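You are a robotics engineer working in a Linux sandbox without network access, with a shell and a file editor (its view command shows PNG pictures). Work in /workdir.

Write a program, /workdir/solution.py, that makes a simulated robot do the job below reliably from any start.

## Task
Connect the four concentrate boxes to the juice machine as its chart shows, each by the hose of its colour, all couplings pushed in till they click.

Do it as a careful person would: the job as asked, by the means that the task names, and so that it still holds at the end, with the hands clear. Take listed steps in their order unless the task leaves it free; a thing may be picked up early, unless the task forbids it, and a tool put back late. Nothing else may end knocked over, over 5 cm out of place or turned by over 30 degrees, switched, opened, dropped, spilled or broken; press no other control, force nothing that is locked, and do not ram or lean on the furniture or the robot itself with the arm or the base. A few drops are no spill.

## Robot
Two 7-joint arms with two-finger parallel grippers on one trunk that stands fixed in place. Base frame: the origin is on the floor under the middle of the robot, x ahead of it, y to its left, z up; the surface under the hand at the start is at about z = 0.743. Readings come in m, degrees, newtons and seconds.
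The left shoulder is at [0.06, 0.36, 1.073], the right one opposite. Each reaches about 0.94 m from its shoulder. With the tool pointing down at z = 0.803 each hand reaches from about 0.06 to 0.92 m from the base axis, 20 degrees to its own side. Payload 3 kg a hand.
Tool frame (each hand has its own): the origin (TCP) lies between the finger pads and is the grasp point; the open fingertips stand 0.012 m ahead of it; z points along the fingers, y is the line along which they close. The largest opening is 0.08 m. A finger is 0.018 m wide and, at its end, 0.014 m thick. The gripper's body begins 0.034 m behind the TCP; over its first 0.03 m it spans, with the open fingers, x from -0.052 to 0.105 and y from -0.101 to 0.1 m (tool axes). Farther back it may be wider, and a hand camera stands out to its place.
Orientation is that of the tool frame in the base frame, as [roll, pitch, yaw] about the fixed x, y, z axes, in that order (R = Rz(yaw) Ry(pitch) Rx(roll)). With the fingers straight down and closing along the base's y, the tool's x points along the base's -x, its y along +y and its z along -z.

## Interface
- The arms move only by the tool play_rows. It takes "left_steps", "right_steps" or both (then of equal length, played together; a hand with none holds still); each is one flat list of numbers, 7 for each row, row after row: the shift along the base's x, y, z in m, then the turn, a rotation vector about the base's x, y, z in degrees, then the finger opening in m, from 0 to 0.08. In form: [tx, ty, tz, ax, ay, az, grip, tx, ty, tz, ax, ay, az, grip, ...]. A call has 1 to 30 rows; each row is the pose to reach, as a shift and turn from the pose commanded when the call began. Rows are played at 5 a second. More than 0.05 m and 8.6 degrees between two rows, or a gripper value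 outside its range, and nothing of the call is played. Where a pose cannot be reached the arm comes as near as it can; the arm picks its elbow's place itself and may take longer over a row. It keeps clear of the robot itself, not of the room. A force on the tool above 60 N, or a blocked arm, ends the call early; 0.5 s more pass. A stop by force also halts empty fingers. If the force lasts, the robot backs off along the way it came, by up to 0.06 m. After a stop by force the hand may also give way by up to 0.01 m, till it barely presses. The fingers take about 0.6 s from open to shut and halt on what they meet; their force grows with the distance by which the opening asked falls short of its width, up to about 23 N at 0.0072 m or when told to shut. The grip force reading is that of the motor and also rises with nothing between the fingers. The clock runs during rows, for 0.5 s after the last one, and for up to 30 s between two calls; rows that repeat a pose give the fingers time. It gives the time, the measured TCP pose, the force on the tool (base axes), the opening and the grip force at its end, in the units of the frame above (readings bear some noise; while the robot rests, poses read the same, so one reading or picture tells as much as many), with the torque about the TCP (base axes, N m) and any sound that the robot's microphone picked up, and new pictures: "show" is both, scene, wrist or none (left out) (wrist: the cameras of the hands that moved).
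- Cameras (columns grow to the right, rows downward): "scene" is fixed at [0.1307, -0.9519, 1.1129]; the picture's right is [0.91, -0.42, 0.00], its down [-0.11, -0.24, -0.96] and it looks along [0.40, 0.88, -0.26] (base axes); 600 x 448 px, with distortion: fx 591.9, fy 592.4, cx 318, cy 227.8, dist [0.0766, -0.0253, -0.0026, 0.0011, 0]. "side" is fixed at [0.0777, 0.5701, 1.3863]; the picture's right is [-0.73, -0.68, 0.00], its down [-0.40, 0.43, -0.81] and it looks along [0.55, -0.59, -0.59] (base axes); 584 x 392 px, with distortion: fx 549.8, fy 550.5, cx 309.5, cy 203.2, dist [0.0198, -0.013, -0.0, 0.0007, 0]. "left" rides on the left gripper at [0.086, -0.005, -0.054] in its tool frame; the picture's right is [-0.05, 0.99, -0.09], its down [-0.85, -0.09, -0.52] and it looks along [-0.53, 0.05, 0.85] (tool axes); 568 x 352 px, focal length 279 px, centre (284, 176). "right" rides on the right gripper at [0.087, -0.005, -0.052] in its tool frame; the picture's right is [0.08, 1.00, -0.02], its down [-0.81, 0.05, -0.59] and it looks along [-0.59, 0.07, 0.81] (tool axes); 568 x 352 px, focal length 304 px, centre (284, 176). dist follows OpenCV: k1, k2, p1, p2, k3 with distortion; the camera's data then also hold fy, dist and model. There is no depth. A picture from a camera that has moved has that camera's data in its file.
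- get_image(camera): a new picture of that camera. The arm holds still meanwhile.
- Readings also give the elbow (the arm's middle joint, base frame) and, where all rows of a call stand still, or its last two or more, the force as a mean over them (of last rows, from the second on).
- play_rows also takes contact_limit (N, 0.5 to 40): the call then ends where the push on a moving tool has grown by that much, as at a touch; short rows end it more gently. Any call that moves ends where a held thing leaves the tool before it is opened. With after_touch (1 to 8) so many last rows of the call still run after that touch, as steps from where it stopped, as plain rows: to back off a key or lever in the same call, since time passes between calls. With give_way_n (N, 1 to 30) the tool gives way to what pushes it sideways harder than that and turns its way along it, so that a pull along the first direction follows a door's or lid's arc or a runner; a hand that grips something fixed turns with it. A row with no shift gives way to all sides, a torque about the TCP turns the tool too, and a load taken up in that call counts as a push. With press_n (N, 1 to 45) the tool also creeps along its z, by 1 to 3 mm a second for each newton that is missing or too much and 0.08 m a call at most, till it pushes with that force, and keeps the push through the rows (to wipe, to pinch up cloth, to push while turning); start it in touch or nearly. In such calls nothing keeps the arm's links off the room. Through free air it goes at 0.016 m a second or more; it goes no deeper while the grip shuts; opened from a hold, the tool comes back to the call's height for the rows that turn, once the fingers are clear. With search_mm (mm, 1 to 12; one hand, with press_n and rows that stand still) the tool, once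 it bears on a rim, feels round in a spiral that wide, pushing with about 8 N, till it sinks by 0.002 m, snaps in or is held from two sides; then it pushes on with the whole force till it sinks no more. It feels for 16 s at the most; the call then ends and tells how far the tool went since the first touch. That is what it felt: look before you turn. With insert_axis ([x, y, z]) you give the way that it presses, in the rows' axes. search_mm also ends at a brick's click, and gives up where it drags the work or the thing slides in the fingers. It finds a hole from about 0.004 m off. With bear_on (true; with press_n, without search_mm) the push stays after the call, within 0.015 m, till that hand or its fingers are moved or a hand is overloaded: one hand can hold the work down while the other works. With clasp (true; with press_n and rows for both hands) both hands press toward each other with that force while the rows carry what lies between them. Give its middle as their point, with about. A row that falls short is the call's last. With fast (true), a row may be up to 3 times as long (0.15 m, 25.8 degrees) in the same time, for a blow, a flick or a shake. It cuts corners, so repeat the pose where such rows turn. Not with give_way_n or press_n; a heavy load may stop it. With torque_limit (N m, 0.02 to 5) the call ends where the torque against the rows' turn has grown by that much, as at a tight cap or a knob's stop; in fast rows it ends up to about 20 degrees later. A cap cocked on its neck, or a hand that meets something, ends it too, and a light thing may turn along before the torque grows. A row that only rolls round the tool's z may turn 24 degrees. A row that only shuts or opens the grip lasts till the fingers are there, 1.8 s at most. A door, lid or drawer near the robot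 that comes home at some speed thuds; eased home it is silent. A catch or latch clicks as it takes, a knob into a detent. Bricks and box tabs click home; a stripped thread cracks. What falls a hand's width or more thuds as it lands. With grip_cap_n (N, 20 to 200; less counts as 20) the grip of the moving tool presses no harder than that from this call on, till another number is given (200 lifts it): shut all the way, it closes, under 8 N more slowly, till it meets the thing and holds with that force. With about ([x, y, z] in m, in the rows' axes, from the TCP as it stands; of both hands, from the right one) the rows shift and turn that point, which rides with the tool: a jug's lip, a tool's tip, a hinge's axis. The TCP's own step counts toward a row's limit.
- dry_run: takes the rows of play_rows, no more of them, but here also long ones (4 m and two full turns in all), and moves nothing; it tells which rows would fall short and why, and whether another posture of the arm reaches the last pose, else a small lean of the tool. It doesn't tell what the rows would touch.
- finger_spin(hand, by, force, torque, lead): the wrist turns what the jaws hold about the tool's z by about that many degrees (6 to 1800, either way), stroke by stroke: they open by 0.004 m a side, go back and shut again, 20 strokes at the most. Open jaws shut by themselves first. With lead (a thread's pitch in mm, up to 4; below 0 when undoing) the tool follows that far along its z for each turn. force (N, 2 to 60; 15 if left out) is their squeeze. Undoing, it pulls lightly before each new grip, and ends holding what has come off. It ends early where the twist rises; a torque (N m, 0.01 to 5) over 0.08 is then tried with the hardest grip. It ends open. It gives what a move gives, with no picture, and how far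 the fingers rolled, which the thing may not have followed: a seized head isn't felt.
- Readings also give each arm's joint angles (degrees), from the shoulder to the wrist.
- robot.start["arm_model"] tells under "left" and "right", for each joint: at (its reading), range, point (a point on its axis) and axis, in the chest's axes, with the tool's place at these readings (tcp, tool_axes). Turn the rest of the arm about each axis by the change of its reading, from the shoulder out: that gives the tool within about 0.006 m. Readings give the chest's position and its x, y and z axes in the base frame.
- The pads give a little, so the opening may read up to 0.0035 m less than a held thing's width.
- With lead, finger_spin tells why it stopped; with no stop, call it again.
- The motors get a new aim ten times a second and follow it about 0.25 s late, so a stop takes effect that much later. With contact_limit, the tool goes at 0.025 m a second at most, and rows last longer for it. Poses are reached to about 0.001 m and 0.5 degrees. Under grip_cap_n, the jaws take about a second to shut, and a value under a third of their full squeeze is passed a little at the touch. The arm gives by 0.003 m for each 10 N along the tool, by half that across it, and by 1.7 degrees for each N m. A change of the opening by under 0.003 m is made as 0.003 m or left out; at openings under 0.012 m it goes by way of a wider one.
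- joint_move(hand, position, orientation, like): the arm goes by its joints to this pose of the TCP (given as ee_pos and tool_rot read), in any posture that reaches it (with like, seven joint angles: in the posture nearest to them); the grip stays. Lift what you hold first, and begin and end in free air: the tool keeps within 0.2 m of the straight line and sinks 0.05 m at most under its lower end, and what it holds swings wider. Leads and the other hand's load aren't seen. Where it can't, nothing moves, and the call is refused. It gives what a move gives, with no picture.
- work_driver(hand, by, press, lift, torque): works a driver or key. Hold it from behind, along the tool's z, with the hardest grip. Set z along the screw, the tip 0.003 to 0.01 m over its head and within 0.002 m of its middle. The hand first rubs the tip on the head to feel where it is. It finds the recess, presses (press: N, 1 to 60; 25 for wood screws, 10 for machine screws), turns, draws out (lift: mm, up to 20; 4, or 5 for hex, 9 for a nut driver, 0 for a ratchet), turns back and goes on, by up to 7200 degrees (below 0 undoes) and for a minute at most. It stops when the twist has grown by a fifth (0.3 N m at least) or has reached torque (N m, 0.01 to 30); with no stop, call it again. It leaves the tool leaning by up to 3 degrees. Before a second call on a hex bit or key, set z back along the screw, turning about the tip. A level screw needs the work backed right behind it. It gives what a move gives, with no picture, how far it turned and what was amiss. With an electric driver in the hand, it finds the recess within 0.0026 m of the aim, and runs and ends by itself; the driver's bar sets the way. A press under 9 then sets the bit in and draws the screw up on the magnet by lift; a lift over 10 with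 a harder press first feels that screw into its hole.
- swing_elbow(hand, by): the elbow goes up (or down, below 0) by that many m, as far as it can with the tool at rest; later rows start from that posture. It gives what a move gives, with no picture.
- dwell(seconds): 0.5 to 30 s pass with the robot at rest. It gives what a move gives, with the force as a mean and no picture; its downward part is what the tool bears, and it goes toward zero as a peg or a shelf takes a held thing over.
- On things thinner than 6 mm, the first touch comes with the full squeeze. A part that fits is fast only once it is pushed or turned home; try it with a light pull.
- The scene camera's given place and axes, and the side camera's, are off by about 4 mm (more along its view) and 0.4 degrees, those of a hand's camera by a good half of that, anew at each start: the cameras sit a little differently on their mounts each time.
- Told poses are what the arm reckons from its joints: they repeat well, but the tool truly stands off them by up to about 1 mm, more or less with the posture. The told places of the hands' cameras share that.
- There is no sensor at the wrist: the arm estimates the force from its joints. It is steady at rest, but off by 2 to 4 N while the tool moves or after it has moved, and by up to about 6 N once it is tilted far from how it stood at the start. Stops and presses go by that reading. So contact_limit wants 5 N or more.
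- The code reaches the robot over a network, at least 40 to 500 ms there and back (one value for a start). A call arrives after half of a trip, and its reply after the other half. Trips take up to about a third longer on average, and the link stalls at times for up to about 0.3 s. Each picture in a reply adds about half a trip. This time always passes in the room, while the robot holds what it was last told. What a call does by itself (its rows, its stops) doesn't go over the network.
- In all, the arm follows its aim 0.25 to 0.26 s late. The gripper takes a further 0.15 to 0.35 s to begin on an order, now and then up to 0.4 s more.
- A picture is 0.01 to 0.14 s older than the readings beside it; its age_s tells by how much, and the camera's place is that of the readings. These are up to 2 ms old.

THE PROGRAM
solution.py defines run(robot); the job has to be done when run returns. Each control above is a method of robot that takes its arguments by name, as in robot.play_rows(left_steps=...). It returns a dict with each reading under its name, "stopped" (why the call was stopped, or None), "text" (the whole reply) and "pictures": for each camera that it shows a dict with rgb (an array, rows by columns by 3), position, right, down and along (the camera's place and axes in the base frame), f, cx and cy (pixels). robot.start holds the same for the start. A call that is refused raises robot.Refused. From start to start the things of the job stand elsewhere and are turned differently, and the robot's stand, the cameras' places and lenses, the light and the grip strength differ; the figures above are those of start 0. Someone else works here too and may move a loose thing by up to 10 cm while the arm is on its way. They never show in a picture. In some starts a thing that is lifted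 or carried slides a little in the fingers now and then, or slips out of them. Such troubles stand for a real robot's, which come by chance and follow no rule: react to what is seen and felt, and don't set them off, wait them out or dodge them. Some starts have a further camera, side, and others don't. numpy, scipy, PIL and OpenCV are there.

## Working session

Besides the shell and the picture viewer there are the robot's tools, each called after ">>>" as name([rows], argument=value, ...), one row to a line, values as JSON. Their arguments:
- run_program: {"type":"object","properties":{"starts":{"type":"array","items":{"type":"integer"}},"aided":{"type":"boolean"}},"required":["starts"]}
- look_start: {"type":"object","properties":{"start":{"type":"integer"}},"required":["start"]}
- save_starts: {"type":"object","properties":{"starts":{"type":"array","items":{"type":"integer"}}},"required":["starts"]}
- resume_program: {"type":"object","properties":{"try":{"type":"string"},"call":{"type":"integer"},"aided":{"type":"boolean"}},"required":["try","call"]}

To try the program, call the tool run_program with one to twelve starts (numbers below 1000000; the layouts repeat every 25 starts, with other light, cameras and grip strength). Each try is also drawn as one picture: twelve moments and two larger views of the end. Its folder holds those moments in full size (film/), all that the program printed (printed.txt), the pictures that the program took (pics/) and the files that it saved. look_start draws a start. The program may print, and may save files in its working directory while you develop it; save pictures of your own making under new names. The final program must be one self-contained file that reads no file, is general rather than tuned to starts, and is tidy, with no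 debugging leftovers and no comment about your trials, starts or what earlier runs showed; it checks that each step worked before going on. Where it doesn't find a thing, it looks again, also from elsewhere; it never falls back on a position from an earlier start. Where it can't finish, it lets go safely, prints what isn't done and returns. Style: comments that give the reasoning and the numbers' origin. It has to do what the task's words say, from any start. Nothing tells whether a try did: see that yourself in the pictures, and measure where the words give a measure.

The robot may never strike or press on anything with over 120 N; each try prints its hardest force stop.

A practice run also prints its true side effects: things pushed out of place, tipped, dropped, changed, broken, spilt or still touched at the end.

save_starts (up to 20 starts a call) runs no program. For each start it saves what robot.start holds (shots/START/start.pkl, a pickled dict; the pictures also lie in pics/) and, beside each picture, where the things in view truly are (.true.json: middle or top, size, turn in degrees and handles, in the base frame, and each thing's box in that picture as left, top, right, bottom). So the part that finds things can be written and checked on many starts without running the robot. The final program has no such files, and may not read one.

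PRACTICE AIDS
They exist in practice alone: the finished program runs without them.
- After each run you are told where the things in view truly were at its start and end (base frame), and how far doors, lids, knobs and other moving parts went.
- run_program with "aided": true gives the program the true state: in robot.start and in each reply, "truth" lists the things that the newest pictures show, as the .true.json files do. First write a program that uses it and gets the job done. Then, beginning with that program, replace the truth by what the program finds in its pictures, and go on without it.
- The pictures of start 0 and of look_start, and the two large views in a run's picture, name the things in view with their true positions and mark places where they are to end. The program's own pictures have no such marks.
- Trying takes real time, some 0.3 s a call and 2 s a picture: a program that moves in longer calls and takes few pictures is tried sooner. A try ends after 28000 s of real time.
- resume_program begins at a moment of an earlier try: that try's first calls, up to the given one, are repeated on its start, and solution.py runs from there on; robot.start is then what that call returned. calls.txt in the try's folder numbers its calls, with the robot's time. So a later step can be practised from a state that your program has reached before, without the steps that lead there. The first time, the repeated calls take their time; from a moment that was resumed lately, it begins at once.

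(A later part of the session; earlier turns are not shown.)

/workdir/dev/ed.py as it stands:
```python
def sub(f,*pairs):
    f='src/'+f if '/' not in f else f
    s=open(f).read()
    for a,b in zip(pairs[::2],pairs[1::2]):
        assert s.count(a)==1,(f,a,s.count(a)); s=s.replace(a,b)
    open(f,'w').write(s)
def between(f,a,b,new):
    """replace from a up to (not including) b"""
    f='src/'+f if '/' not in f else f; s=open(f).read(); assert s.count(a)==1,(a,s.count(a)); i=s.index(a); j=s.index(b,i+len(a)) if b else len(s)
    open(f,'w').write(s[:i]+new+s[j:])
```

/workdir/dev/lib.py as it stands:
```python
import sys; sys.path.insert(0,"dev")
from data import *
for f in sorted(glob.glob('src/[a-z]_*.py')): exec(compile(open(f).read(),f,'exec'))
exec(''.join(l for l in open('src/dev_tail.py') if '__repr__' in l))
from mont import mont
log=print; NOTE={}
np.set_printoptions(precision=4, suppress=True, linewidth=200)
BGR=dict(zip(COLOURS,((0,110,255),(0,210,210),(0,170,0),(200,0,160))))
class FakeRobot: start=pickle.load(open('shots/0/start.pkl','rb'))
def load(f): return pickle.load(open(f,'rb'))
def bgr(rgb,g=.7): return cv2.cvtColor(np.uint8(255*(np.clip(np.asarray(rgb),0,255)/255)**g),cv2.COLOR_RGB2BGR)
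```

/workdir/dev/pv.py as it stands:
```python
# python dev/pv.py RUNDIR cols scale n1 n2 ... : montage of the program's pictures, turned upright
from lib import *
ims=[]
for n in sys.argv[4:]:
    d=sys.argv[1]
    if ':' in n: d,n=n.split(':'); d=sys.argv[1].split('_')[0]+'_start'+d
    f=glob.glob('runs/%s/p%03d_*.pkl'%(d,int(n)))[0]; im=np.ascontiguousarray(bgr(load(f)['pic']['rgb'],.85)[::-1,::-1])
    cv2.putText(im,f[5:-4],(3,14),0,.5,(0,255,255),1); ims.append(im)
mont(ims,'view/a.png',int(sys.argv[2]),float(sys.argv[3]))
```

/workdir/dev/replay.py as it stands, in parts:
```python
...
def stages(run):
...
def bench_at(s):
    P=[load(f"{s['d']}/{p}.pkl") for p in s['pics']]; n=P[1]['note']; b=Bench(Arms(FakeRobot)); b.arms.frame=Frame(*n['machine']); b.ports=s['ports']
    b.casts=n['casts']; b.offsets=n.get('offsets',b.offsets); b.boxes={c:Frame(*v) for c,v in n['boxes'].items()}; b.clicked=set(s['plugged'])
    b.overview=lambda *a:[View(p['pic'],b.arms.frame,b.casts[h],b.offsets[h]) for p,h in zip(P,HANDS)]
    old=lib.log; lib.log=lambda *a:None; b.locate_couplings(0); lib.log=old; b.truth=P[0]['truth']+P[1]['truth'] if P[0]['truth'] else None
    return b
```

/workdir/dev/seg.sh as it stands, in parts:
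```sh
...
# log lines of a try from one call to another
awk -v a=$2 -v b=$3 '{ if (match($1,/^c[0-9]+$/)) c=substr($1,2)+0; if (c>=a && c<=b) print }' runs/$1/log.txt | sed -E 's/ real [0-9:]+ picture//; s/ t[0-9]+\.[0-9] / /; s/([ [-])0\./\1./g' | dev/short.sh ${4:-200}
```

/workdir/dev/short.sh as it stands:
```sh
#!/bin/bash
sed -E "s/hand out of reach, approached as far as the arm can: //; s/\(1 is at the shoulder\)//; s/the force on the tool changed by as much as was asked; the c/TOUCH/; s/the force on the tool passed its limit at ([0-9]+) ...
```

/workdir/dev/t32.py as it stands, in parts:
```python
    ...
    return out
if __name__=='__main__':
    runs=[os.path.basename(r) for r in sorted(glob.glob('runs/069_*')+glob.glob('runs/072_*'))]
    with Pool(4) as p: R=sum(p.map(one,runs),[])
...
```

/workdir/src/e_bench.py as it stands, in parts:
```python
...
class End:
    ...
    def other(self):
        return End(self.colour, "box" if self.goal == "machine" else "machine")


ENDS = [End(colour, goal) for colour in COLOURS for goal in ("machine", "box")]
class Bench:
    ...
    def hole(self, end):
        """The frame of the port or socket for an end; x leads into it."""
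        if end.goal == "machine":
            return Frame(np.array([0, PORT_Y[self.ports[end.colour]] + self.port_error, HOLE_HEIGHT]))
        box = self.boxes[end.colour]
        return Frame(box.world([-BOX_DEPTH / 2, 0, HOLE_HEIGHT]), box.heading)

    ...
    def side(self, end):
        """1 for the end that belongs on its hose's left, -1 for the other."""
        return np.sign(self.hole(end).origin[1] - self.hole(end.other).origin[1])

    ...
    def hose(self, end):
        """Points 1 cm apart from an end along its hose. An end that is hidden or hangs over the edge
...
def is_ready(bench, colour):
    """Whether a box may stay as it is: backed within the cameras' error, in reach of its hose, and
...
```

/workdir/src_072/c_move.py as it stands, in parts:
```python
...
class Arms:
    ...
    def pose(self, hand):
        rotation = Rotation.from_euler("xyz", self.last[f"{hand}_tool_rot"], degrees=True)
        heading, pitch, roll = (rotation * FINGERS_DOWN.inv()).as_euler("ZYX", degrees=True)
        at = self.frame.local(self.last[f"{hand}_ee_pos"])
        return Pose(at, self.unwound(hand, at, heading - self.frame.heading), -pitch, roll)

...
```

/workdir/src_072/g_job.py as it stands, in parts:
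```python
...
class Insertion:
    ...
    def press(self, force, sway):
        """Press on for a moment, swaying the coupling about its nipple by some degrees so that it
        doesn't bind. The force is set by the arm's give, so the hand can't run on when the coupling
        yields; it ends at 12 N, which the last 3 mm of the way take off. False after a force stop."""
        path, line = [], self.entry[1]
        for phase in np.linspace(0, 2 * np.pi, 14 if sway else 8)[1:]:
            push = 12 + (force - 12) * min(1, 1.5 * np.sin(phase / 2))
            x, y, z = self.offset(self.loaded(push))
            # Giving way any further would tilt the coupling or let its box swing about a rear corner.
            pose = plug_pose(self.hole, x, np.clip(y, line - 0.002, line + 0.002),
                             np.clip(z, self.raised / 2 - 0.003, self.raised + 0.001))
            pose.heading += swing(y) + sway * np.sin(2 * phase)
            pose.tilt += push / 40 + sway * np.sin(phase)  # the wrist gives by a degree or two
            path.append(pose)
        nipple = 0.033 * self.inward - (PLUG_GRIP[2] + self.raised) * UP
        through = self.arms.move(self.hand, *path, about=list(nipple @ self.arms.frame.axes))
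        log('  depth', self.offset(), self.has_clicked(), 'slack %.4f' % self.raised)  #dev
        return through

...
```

```bash
cd /workdir && cat > dev/t33.py <<'EOF'
from replay import *
import os
from multiprocessing import Pool
def one(run):
    out=[]; st=stages(run)
    for i,s in enumerate(st):
        tails=[p.other for p in s['plugged'] if p.goal=='machine' and p.other not in s['plugged']]
        loose=[e for e in ENDS if e.goal=='machine' and e not in s['plugged']]
        if not (tails and loose and s['end']): continue
        b=bench_at(s); known=b.loose|b.hidden
        out.append((run[-4:],i,repr(s['end']),{t.colour[0]:b.hose(t) for t in tails},{e.colour[0]:b.hose(e) for e in loose if e in known or e.other in known}))
    return out
if __name__=='__main__':
    runs=[os.path.basename(r) for r in sorted(glob.glob('runs/069_*')+glob.glob('runs/072_*'))]
    with Pool(2) as p: R=sum(p.map(one,runs),[])
    pickle.dump(R,open('/tmp/traces.pkl','wb'))
EOF
OMP_NUM_THREADS=1 python dev/t33.py; cat > dev/t34.py <<'EOF'
import pickle,numpy as np,collections
R=pickle.load(open('/tmp/traces.pkl','rb')); side=dict(o=1,g=1,p=-1,y=-1)
bad={('2085','o'):7,('2058','g'):6,('2061','o'):4,('2063','o'):4,('2081','g'):7,('2047','o'):6,('2082','o'):3,('2066','o'):7,('2045','g'):4,('2068','o'):11,('2080','o'):10,('2039','g'):11,('2042','g'):9,('2040','o'):7,('2050','g'):8}
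for opp in (1,0):
  for n in (14,20,28):
    for x in (-.1,-.15,-.18):
        F={}
        for run,i,e,T,Lo in R:
            for t,h in T.items():
                h=h[h[:,0]<x]
                for c,o in Lo.items():
                    if opp and side[c]==side[t] or not len(h): continue
                    if np.linalg.norm((h[:,None]-o[None,3:n])[...,:2],axis=2).min(initial=1)<.008: F.setdefault((run,t),i)
        print(opp,n,x,sorted(collections.Counter(t for _,t in F).items()),'missed',' '.join(r+t for (r,t),i in bad.items() if F.get((r,t),99)>i))
EOF
python dev/t34.py
```

```text
1 14 -0.1 [('g', 9), ('o', 15), ('p', 6), ('y', 4)] missed 2081g
1 14 -0.15 [('g', 9), ('o', 14), ('p', 6), ('y', 4)] missed 2081g
1 14 -0.18 [('g', 9), ('o', 10), ('p', 3), ('y', 4)] missed 2063o 2081g 2040o
1 20 -0.1 [('g', 13), ('o', 15), ('p', 7), ('y', 5)] missed 
1 20 -0.15 [('g', 13), ('o', 14), ('p', 7), ('y', 5)] missed 
1 20 -0.18 [('g', 13), ('o', 10), ('p', 3), ('y', 5)] missed 2063o 2040o
1 28 -0.1 [('g', 13), ('o', 15), ('p', 7), ('y', 5)] missed 
1 28 -0.15 [('g', 13), ('o', 15), ('p', 7), ('y', 5)] missed 
1 28 -0.18 [('g', 13), ('o', 12), ('p', 3), ('y', 5)] missed 2063o 2040o
0 14 -0.1 [('g', 10), ('o', 15), ('p', 8), ('y', 4)] missed 
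0 14 -0.15 [('g', 10), ('o', 14), ('p', 8), ('y', 4)] missed 
0 14 -0.18 [('g', 10), ('o', 10), ('p', 5), ('y', 4)] missed 2063o 2040o
0 20 -0.1 [('g', 13), ('o', 15), ('p', 9), ('y', 5)] missed 
0 20 -0.15 [('g', 13), ('o', 14), ('p', 9), ('y', 5)] missed 
0 20 -0.18 [('g', 13), ('o', 10), ('p', 6), ('y', 5)] missed 2063o 2040o
0 28 -0.1 [('g', 13), ('o', 15), ('p', 10), ('y', 5)] missed 
0 28 -0.15 [('g', 13), ('o', 15), ('p', 10), ('y', 5)] missed 
0 28 -0.18 [('g', 13), ('o', 12), ('p', 7), ('y', 5)] missed 2063o 2040o
```

```bash
cd /workdir && python - <<'EOF'
import sys
sys.path.insert(0,'dev')
from ed import *
between('src/g_job.py','def next_move(bench):','        setbacks += end not in bench.half_in and',
'''def lies_across(bench, end):
    """Whether the loose tail of a plugged hose rests on another hose, near the end by which that is
    still to be lifted. The tail would slide off it, over the table's edge or into a knot."""
    tail = bench.hose(end)[:, :2]
    resting = tail[tail[:, 0] < -0.17]  # nearer the port, it still arches through the air
    heads = [bench.hose(other)[3:20, :2] for other in bench.loose
             if other.goal == "machine" and bench.side(other) == bench.side(end)]
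    return any((np.linalg.norm(resting[:, None] - head, axis=2) < 0.008).any() for head in heads)


def next_move(bench):
    """The end to work on next and the grip for it. All hoses go to the machine first: then they can't
    fall, and it is bolted down, whereas a plugged box suffers every tug on its hose. The hindmost comes
    first, to which the others would bar the way; once a hand has room behind all, one near the edge does.
    The boxes follow side by side, first the outer one, whose hose then runs straight and out of the way.
    Only a tail that lies across another hose goes to its box at once."""
    def rank(end):
        setbacks = bench.toil[end] // 9
        if end.goal == "box" and end.other in bench.plugged:
            urgent = lies_across(bench, end)
            setbacks += (not urgent) + (not is_ready(bench, end.colour))
            return setbacks, end not in bench.half_in, -2 * urgent - bench.side(end), -abs(bench.hole(end).origin[1])
''')
EOF
sed -n '/^def lies_across/,/^    def is_open/p' src/g_job.py | tail -12; dev/seg.sh 072_start2068 340 350 170 | grep -v "^ c[0-9]* r "
```

```text
    def rank(end):
        setbacks = bench.toil[end] // 9
        if end.goal == "box" and end.other in bench.plugged:
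            urgent = lies_across(bench, end)
            setbacks += (not urgent) + (not is_ready(bench, end.colour))
            return setbacks, end not in bench.half_in, -2 * urgent - bench.side(end), -abs(bench.hole(end).origin[1])
        setbacks += end not in bench.half_in and end != leading_end(bench, end.colour)
        places = np.array([bench.hose(either)[0] for either in {end, end.other} - bench.plugged])
        behind = places[:, 0].max()
        return setbacks, end not in bench.half_in, -max(behind, -0.11), -overhang(places, 0.035).max(), -behind

    def is_open(end):
 c340 l [-.1113 .224 .0925] -1 8 -0 F [.9,2.4,.8] g .017 J -16 15 41 10 {cl11} 
 c341 l [-.0782 .2228 .0714] -1 30 0 F [2.1,2.8,-.4] g .017 J -20 15 10 13 {cl11} 
 c342 l [-.0773 .2229 .0563] -1 30 -0 F [-.2,3.5,1.0] g .017 J -19 15 9 13 {cl11} 
 c343 l [-.0569 .2222 .0561] -1 30 -0 F [3.0,1.9,.2] g .017 J -19 14 12 13 {cl7} TOUCH 
 c344 l [-.0498 .229 .0569] -1 28 1 F [-13.8,6.3,-4.2] g .017 J -19 13 16 14 {pr18,se6} ['went: [.007,.0059,.0007]']
 depth [.0121 .0069 .0004] False slack .0000
 c345 l [-.0481 .2336 .0557] -2 30 -0 F [-8.1,7.2,-5.4] g .017 J -16 13 12 11 MISS .005 
 depth [ .0137 .0116 -.0008] False slack .0000
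 c346 l [-.0459 .2305 .056 ] -5 30 -0 F [-.6,6.2,-6.6] g .017 J -14 13 12 8 
 depth [ .0159 .0085 -.0005] False slack .0000
 c347 l [-.0434 .2303 .0557] -5 32 -0 F [-1.9,4.8,.6] g .017 J -14 12 10 8 OVER102['heard: snap']
 depth [ .0184 .0083 -.0008] True slack .0000
plug green/box CLICK
 c348 l [-.0453 .2309 .0559] -5 31 -0 F [3.4,3.6,-2.9] g .017 J -14 12 10 8 
 c349 l [-.0461 .2318 .0564] -5 31 -0 F [1.3,4.0,.8] g .034 J -14 12 10 8 
 c350 l [-.0861 .2324 .0862] -5 31 -0 F [.7,2.5,.7] g .034 J -15 12 6 8 {cl11} 
```

```bash
cd /workdir && for d in runs/0{52,62,64,68,69,72}_start*; do grep -A1 -E "force on the tool|above 60|reached [0-9]+ N|[0-9]+ N" $d/log.txt | sed -E 's/ real [0-9:]+ picture//; s/ t[0-9]+\.[0-9] / /; s/([ [-])0\./\1./g' | dev/short.sh 200 | grep -A1 OVER | grep -v '^--' | tr '\n' ' ' | sed -E 's/ J [-0-9 ]+//g; s/F \[[^]]*\]//g; s/ c([0-9]+) /\nc\1 /g' | grep OVER | sed "s/^/${d:5:3}_${d:14} /" | cut -c1-170; done; python dev/pv.py 072_start2068 2 1 56 57 2>&1 | tail -1
```

```text
052_701 c103 l [-.0312 .3501 .0561] 3 30 -0  g .0175OVER60 ['heard: snap','IN 12 -7']  depth [ .0197 -.007 -.0004] True slack .0061 
052_711 c141 r [-.0467 -.2187 .0567] 1 29 -0  g .0175OVER60 ['IN 10 -7']  depth [ .0203 -.0002 .0002] False slack .0020 
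052_711 c212 r [-.0215 -.4196 .0559] -3 30 0  g .0175OVER60 ['heard: snap','IN 10 -7']  depth [ .0245 .0042 -.0006] True slack .0012 
052_718 c198 r [-.1573 .2012 .034 ] 70 32 -1  g .0157OVER60 ['IN -1 -24'] 
052_723 c243 r [-.0347 .2311 .0535] 2 30 -1  g .0169OVER60 ['IN 12 -7']  depth [ .0164 .001 -.003 ] False slack .0062 
052_723 c244 r [-.0326 .2311 .0549] 2 28 -0  g .017OVER62 ['IN 12 -7']  depth [ .0185 .001 -.0016] False slack .0062 
052_723 c245 r [-.0329 .2326 .0548] 0 31 -1  g .0172OVER60 ['IN 12 -7']  depth [ .0182 .0025 -.0017] False slack .0062 
052_723 c246 r [-.0315 .2332 .0555] -1 30 -0  g .0172OVER88 ['IN 12 -7']  depth [ .0196 .0031 -.001 ] False slack .0062 
052_723 c247 r [-.0316 .2328 .0553] 0 31 -0  g .0172OVER63 ['IN 11 -7']  depth [ .0195 .0027 -.0012] False slack .0062 
052_723 c324 r [-.0219 -.2877 .0576] 0 29 0  g .0172OVER61 ['heard: snap','IN 10 -31']  depth [ .0151 -.0041 .0011] True slack .0000 
052_805 c95 r [-.0973 -.3728 .0805] 18 41 -0  g .0399{cl39} OVER60  
052_805 c370 r [-.0477 .2296 .0567] -2 31 0  g .0175OVER60 ['IN 10 -7']  depth [.0239 .0128 .0002] False slack .0035 
052_824 c124 r [-.0242 .2302 .0554] 2 30 0  g .0174OVER60 ['heard: snap','IN 11 -6']  depth [ .0259 .0057 -.0011] True slack .0042 
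052_824 c173 r [-.0215 -.2787 .0558] 2 31 -0  g .0174OVER60 ['heard: snap','IN 9 -7']  depth [ .0244 .0016 -.0007] True slack .0011 
052_824 c399 r [-.022 -.4381 .0553] -0 30 -0  g .0174OVER60 ['heard: snap','IN 10 -6']  depth [ .013 .0024 -.0012] True slack .0000 
062_2000 c188 r [-.0223 -.2441 .0557] 0 29 -0  g .0176OVER60 ['heard: snap']  depth [ .0158 -.0046 -.0008] True slack .0000 
062_2001 c125 l [-.1606 -.1283 .027 ] -96 30 -0  g .0171OVER60  NOTE raised11 
062_2004 c32 l [-.0322 .2418 .1735] -8 7 0  g .0049{cl13} OVER60  
062_2005 c174 r [-.0235 -.2481 .056 ] 0 30 -0  g .0173OVER60 ['heard: snap']  depth [ .0264 -.002 -.0005] True slack .0003 
062_2006 c221 r [-.0229 -.4214 .0572] -2 31 0  g .0174OVER60 ['heard: snap']  depth [.0221 .0022 .0007] True slack .0004 
062_2006 c345 l [-.0315 .3034 .0603] -1 30 -0  g .0173OVER101  depth [ .0183 -.0089 .0038] False slack .0057 
062_2007 c12 l [-.0918 .2139 .1122] -10 42 1  g .04{cl36} OVER60  
062_2007 c14 l [-.0513 .2275 .111 ] -15 42 0  g .04{cl34} OVER60  
062_2007 c366 r [-.0275 -.3842 .0563] 1 30 -0  g .0172OVER64 ['heard: snap']  depth [ .0225 -.0007 -.0002] True slack .0004 
062_2008 c414 l [-.153 -.0278 .1735] 10 3 -5  g .08OVER86  
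062_2008 c414 r [-.3374 -.5041 .4568] -0 -1 0  g .0797OVER86   untwist right [-17.6 -9.8] 
062_2008 c453 l [-.0496 .2173 .0582] 0 30 1  g .0173OVER60   depth [.0226 .0051 .0017] False slack .0049 
062_2010 c387 r [-.0168 -.3745 .0565] 1 32 -0  g .0174OVER60 ['heard: snap']  depth [ .0152 .0033 -. ] True slack .0000 
064_2012 c165 r [-.026 -.4324 .0569] -1 30 0  g .017OVER85 ['heard: snap']  depth [.017 .0021 .0004] True slack .0004 
064_2013 c14 l [-.0288 .2078 .0798] -17 42 -0  g .0398{cl28} OVER60  
064_2013 c208 r [-.0256 .2365 .0558] -3 31 1  g .0176OVER64 ['heard: snap']  depth [ .0257 .011 -.0007] True slack .0000 
064_2015 c93 r [-.0279 -.4452 .0572] -2 29 0  g .0171OVER61 ['heard: snap']  depth [.0189 .0011 .0007] True slack .0000 
064_2015 c140 l [-.026 .3928 .0562] 0 30 -0  g .0171OVER60 ['heard: snap']  depth [ .0203 -.0054 -.0003] True slack .0000 
064_2015 c325 l [-.0255 .2595 .0561] -0 30 0  g .0171OVER73 ['heard: snap']  depth [ .0188 -.0076 -.0004] True slack .0000 
064_2016 c309 l [-.0229 .2462 .0562] 1 30 -0  g .0176OVER60 ['heard: snap']  depth [ .0201 -.0003 -.0003] True slack .0000 
064_2017 c150 r [-.0259 -.4429 .0558] 3 30 -0  g .0175OVER60 ['heard: snap']  depth [ .019 -.0024 -.0007] True slack .0000 
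064_2019 c183 l [-.0359 .0245 .0707] 2 30 -1  g .0108{pr18,se6} OVER87 ['went: [-.0014,-.0008,.0089]']  depth [ .0071 -.005 .0142] False slack .0000 
064_2022 c334 l [-.1157 -.0258 .122 ] -15 1 -1  g .0097OVER73  
064_2022 c334 r [-.3045 -.447 .4525] -0 -1 0  g .0801OVER73   untwist right [-27.7 -16.8] 
064_2022 c338 l [-.1151 -.0211 .1276] -16 3 -4  g .0277OVER71  
064_2022 c338 r [-.2769 -.2659 .4433] -0 -3 -0  g .0801OVER71   untwist right [-.5 -.1] 
064_2022 c342 l [-.1135 -.0156 .1354] -15 6 -5  g .0213OVER72  
064_2022 c342 r [-.2706 -.2481 .4863] 0 17 0  g .0801OVER72   untwist right [ 2. -.7] 
064_2022 c346 l [-.115 -.0097 .1471] -16 8 -7  g .0202OVER75  
064_2022 c346 r [-.2864 -.2203 .5296] -0 17 0  g .0801OVER75   untwist right [-3.2 -7.3] 
068_2023 c240 r [-.0311 -.2976 .0569] 0 29 0  g .0169OVER65 ['heard: snap']  depth [.0202 .006 .0004] True slack .0007 
068_2025 c326 l [-.0228 .4733 .051 ] -2 32 -0  g .0173OVER60   depth [ .0146 -.0057 -.0055] False slack .0000 
068_2025 c328 l [-.022 .47 .0526] -1 33 -1  g .0173OVER60   depth [ .0157 -.009 -.0039] False slack .0000 
068_2028 c194 l [-.0264 .3896 .0555] -1 30 1  g .017OVER67 ['heard: snap']  depth [ .0247 -.0017 -.001 ] True slack .0007 
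068_2033 c242 l [-.0424 .0878 .0583] -2 28 1  g .0088OVER60 ['heard: snap']  depth [.0006 .0015 .0018] True slack .0000 
068_2036 c14 l [-.0874 .373 .0802] 12 41 0  g .0398{cl39} OVER60  
068_2036 c15 l [-.1067 .3751 .0802] 13 41 0  g .04c19 r [-.0762 -.444 .0798] -10 42 0  g .0397{cl38} OVER60  
068_2036 c23 r [-.0593 -.4366 .0807] -12 42 -0  g .0399{cl37} OVER60  
068_2036 c25 r [-.0513 -.4321 .0811] -14 42 0  g .0399{cl38} OVER60  
068_2036 c37 l [-.0821 .3508 .0792] 14 42 0  g .04{cl37} OVER60  
068_2036 c40 l [-.0564 .348 .0799] 16 42 -0  g .0399{cl39} OVER60  
068_2036 c41 l [-.0755 .3491 .0795] 16 42 -0  g .04c114 l [-.081 .2097 .08 ] -10 42 0  g .0398{cl37} OVER60  
068_2036 c115 l [-.0746 .2201 .0819] -12 41 0  g .0398{cl36} OVER60  
068_2036 c126 l [-.0648 .1917 .0792] -15 41 -0  g .0399{cl38} OVER67  
068_2036 c299 r [-.0329 -.0287 .0577] 1 29 -1  g .0172{pr18,se6} OVER60 ['went: [.0014,-.0001,.0011]','heard: thud']  depth [ .0101 -.0003 .0012] False slack .0000 
069_2045 c24 r [-.0343 -.2514 .0817] 14 42 -0  g .04{cl29} OVER60  
069_2045 c41 r [-.0465 -.4522 .0806] -9 42 0  g .0397{cl36} OVER60  
069_2045 c42 r [-.0331 -.4265 .0829] -15 42 0  g .0397{cl37} OVER76  
069_2050 c357 l [-.0454 .2171 .0579] -0 31 -0  g .0171OVER64   depth [.0225 .0028 .0014] False slack .0056 
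072_2068 c347 l [-.0434 .2303 .0557] -5 32 -0  g .017OVER102['heard: snap']  depth [ .0184 .0083 -.0008] True slack .0000 
072_2073 c29 l [-.0654 .2228 .173 ] -5 7 0  g .0038{cl17} OVER60  
072_2073 c31 l [-.0417 .2369 .1727] -10 8 0  g .0038{cl37} OVER60  
072_2077 c286 r [-.0245 -.2605 .0617] -0 32 -0  g .0172OVER60 ['heard: snap']  depth [.0255 .0055 .0052] True slack .0059 
072_2081 c137 l [-.0656 .2598 .1116] -6 42 1  g .04{cl15} OVER60  
072_2082 c290 r [-.0249 -.3868 .0562] 2 29 -0  g .0173OVER60 ['heard: snap']  depth [ .019 .0006 -.0003] True slack .0000 
072_2085 c30 r [-.0656 -.3687 .1798] -8 7 0  g .0043{cl32} OVER60  
```

```bash
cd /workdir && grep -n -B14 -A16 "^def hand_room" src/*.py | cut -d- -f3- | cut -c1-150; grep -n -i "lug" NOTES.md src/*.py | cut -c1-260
```

```text
        count = int(max(np.linalg.norm(change[:3]) / step, turn / 8)) + 1
        return [Pose(row[:3], *row[3:]) for row in np.linspace(start, end, count + 1)[1:]]


def camera_pose(place, heading, tilt):
    """The tool pose that puts the hand's camera at a place."""
    pose = Pose(np.asarray(place), heading, tilt)
    return pose.shifted(-pose.rotation.apply([0.086, -0.005, -0.053]))


def camera_outline(at, heading, tilt):
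    return rectangle(at, heading, -0.12 - tilt / 1000, -0.03, 0.048)


src/c_move.py:57:def hand_room(at, heading, tilt, obstacles):
    """How far a low hand stays off some obstacles. Its outline from above was found by touch: the
    wide body, a lug in front of it and the camera behind; higher up, the wrist leans out further."""
    parts = (rectangle(at, heading, -0.035 - tilt / 900, 0.03 - tilt / 1100, 0.102),
             rectangle(at, heading, 0, 0.053 - tilt / 1000, 0.025),
             camera_outline(at, heading, tilt))
    wrist = rectangle(at, heading + 180 * (tilt >= 0), abs(tilt) / 600, 0.07 + abs(tilt) / 220, 0.07)
    return np.min([gap(part, obstacles) for part in parts] + [gap(wrist, [CABINET])], 0)


class Arms:
    """The robot, moved by poses in a frame, with its latest readings."""

    def __init__(self, robot):
        self.robot, self.last = robot, robot.start
        self.model = robot.start["arm_model"]
        self.frame = Frame(np.zeros(3))
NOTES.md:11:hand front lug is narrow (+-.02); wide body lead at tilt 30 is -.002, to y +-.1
src/c_move.py:59:    wide body, a lug in front of it and the camera behind; higher up, the wrist leans out further."""
src/d_push.py:151:        aim, opening = facing + skew, 0.04 if height < OVER_BOXES else 0.004  # spread out past the lug
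src/e_bench.py:39:        self.plugged = set()  # those of them that are still seen there
src/e_bench.py:62:        """Whether a box's end still leaves it to the other one to be plugged first."""
src/e_bench.py:63:        return end.goal == "box" and not {end, end.other} & (self.plugged | self.half_in) and self.toil[end] < 3
src/e_bench.py:68:        return 0.012 * ramp(max(self.toil[end] * (end not in self.plugged) for end in ENDS), 0, 3)
src/e_bench.py:75:        stubs = [rectangle(hole.origin, hole.heading, -0.042, 0, 0.011) for hole in map(self.hole, self.plugged)]
src/e_bench.py:80:        pose = plug_pose(self.hole(end), depth)
src/e_bench.py:134:    def check_plugged(self, views):
src/e_bench.py:141:        self.plugged = {end for end in self.clicked if fills[end] > 0.05}
src/e_bench.py:144:        if self.plugged != self.clicked: log('NOTE unseen', self.clicked - self.plugged)  #dev
src/e_bench.py:149:        self.check_plugged(views)
src/e_bench.py:153:        for colour in {end.colour for end in ENDS if end not in self.plugged}:
src/e_bench.py:160:        ends = sorted((end for end in ENDS if end.colour == colour and end not in self.plugged), key=self.side)
src/e_bench.py:164:                if not self.is_plugged(view, coupling)]
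src/e_bench.py:182:    def is_plugged(self, view, coupling):
src/e_bench.py:183:        """Whether what seems to lie on the table is a plugged coupling higher up on the same ray."""
src/e_bench.py:187:                   for end in self.plugged | self.half_in)
src/e_bench.py:259:        """Take an empty hand up by feel: a plugged hose that has caught on it drags its box from 8 N on."""
src/e_bench.py:291:    square enough to leave the hand room at all holes near it. Once it is plugged, it only has to
src/f_grip.py:4:# lets the camera, the gripper's lug then stays 4 mm short of a box when the coupling is home.
src/f_grip.py:5:PLUG_TILT, PLUG_GRIP = 30, np.array([-0.012, 0, 0.0065])
src/f_grip.py:6:PLUG_HEIGHT = HEX_WIDTH / 2 + PLUG_GRIP[2]
src/f_grip.py:18:    set_down: Pose = None  # only for a grip that moves an end to where it can be taken for plugging
src/f_grip.py:21:    give: tuple = (0, 0, 0)  # the shift on the way up that keeps a plugged hose from coming taut
src/f_grip.py:24:def plug_pose(hole, depth, y=0.0, z=0.0):
src/f_grip.py:26:    return Pose(hole.world(PLUG_GRIP + [depth - NIPPLE_LENGTH - HEX_LENGTH / 2, y, z]), hole.heading, PLUG_TILT)
src/f_grip.py:52:    return (fingers < 0) | (camera < 0) & (tilt == PLUG_TILT)
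src/f_grip.py:55:def plug_trouble(bench, end, hand, place, heading, spare, bare=0.031):
src/f_grip.py:56:    """How awkward it is to plug couplings that lie so, with some room to spare and no other hose
src/f_grip.py:59:    at = place + turned(PLUG_GRIP, heading) + PLUG_GRIP[2] * UP
src/f_grip.py:62:    reached = arms.reserve(hand, hole.world([-0.02, 0, 0]), hole.heading, PLUG_TILT) > -bench.daring()
src/f_grip.py:63:    trouble = (0.5 + 50 * spare) * tightness(bench, hand, at, heading, PLUG_TILT) + 2 * (overhang(at) > 0)
src/f_grip.py:65:    trouble += meets_coupling(bench, end, at, heading, PLUG_TILT, OPENING)
src/f_grip.py:69:def plug_grip(bench, end):
src/f_grip.py:82:        pose = plug_pose(hole, 0.006)
src/f_grip.py:85:        pose = Pose(coupling.world(PLUG_GRIP + raised * UP), coupling.heading + skew, PLUG_TILT)
src/f_grip.py:86:        place = Frame(pose.at, pose.heading).world([-PLUG_GRIP])
src/f_grip.py:87:        trouble = plug_trouble(bench, end, hand, place, np.array([pose.heading]), abs(skew) / 5000,
src/f_grip.py:109:    if end.other in bench.plugged and overhang(hose[0]):  # up to 22 cm hang down and have to clear the edge
src/f_grip.py:112:    for hand, tilt, flip, (skew, opening) in itertools.product(HANDS, (5, PLUG_TILT), (0, 180), styles):
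src/f_grip.py:142:    """By how much a point of a hose would be too far from the hole in which its other end is plugged."""
src/f_grip.py:144:    return np.maximum(excess, 0) * (end.other in bench.plugged)
src/f_grip.py:157:    tied = end.other in bench.plugged
src/f_grip.py:168:    # Nor is an end to be doubled back past its plugged fellow, or laid beside the row of boxes.
src/f_grip.py:181:    trouble = [plug_trouble(bench, end, hand, place[possible], facing[possible], 0.015) for hand in HANDS]
src/f_grip.py:206:    """A grip that moves an end to where it can be taken for plugging, or None. Holds like those
src/g_job.py:73:    """Draw the fingertips along, then back off the hose; further, if a plugged one has come taut."""
src/g_job.py:81:    """Bring a held coupling before a hole, over the plugged ones; the hand turns only where its
src/g_job.py:84:    lifted, before = held.upright(0.1), plug_pose(hole, -0.03).upright(0.1)
src/g_job.py:88:    if not arms.feel(hand, held.shifted(0.025 * UP), lifted, out, clear, before, plug_pose(hole, -0.016, 0, 0.015)):
src/g_job.py:91:    return holds_hexagon(arms, hand) and arms.feel(hand, plug_pose(hole, -0.015, *aim))
src/g_job.py:109:        self.raised = max(self.arms.pose(hand).at[2] - PLUG_HEIGHT, 0) * (end not in bench.half_in)
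src/g_job.py:123:        return self.hole.local(at) - self.hole.local(plug_pose(self.hole, 0).at)
src/g_job.py:147:            pose = plug_pose(self.hole, x, np.clip(y, line - 0.002, line + 0.002),
src/g_job.py:152:        nipple = 0.033 * self.inward - (PLUG_GRIP[2] + self.raised) * UP
src/g_job.py:171:            arms.move(hand, plug_pose(self.hole, slack + 0.02, *self.aim), step=0.003, contact_limit=7)
src/g_job.py:200:        arms.feel(hand, plug_pose(self.hole, self.entry[0] - 0.026, self.offset()[1]))
src/g_job.py:236:    span = abs(y - bench.hole(end.other).origin[1]) * (end.other in bench.plugged)
src/g_job.py:237:    at = np.array([-0.17, y + side * np.clip(0.4 - span, 0, 0.08), PLUG_HEIGHT])
src/g_job.py:238:    poses = [Pose(at, 85 * side, PLUG_TILT), Pose(at, 60 * side, PLUG_TILT), grip.pose.at_height(PLUG_HEIGHT)]
src/g_job.py:242:def plug(bench, end, grip):
src/g_job.py:243:    """Plug a held end in and let go, or else put it down: a search in vain leaves it askew in the fingers."""
src/g_job.py:249:        log('plug', end, 'NONE')  #dev
src/g_job.py:252:    log('plug', end, 'CLICK')  #dev
src/g_job.py:268:    return (not bench.is_waiting(end) and plug_grip(bench, end)) or freeing_grip(bench, end)
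src/g_job.py:272:    """The end to begin a loose hose with. Plugging the machine's end would shove the hose, unless the
src/g_job.py:282:    """Whether the loose tail of a plugged hose rests on another hose, near the end by which that is
src/g_job.py:293:    fall, and it is bolted down, whereas a plugged box suffers every tug on its hose. The hindmost comes
src/g_job.py:299:        if end.goal == "box" and end.other in bench.plugged:
src/g_job.py:304:        places = np.array([bench.hose(either)[0] for either in {end, end.other} - bench.plugged])
src/g_job.py:309:        return (end not in bench.plugged and bench.toil[end] < 36 and bench.has_room(end, 0.004)
src/g_job.py:310:                and {end, end.other} & {*bench.loose, *bench.hidden, *bench.half_in, *bench.plugged})
src/g_job.py:340:        worked = plug(bench, end, grip)
src/g_job.py:354:        done = len(bench.plugged) == len(ENDS)
src/g_job.py:356:        if (done or bench.plugged != bench.clicked) and not boxes_in_doubt:
src/g_job.py:386:        if end not in bench.plugged:
```

```bash
cd /workdir && python - <<'EOF'
import sys
sys.path.insert(0,'dev')
from ed import *
sub('src/g_job.py',
"""            pose.tilt += push / 40 + sway * np.sin(phase)  # the wrist gives by a degree or two
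""",
"""            # The wrist gives by a degree or two. Swaying forward as well, the lug would strike the box.
            pose.tilt += push / 40 + 1.4 * sway * np.sin(phase) ** 2
""")
EOF
dev/build.sh; python dev/mock.py 072_start2081 420 2>&1 | tail -3; cp -r src src_073
```

```text
1811 solution.py
ok, cut off
```

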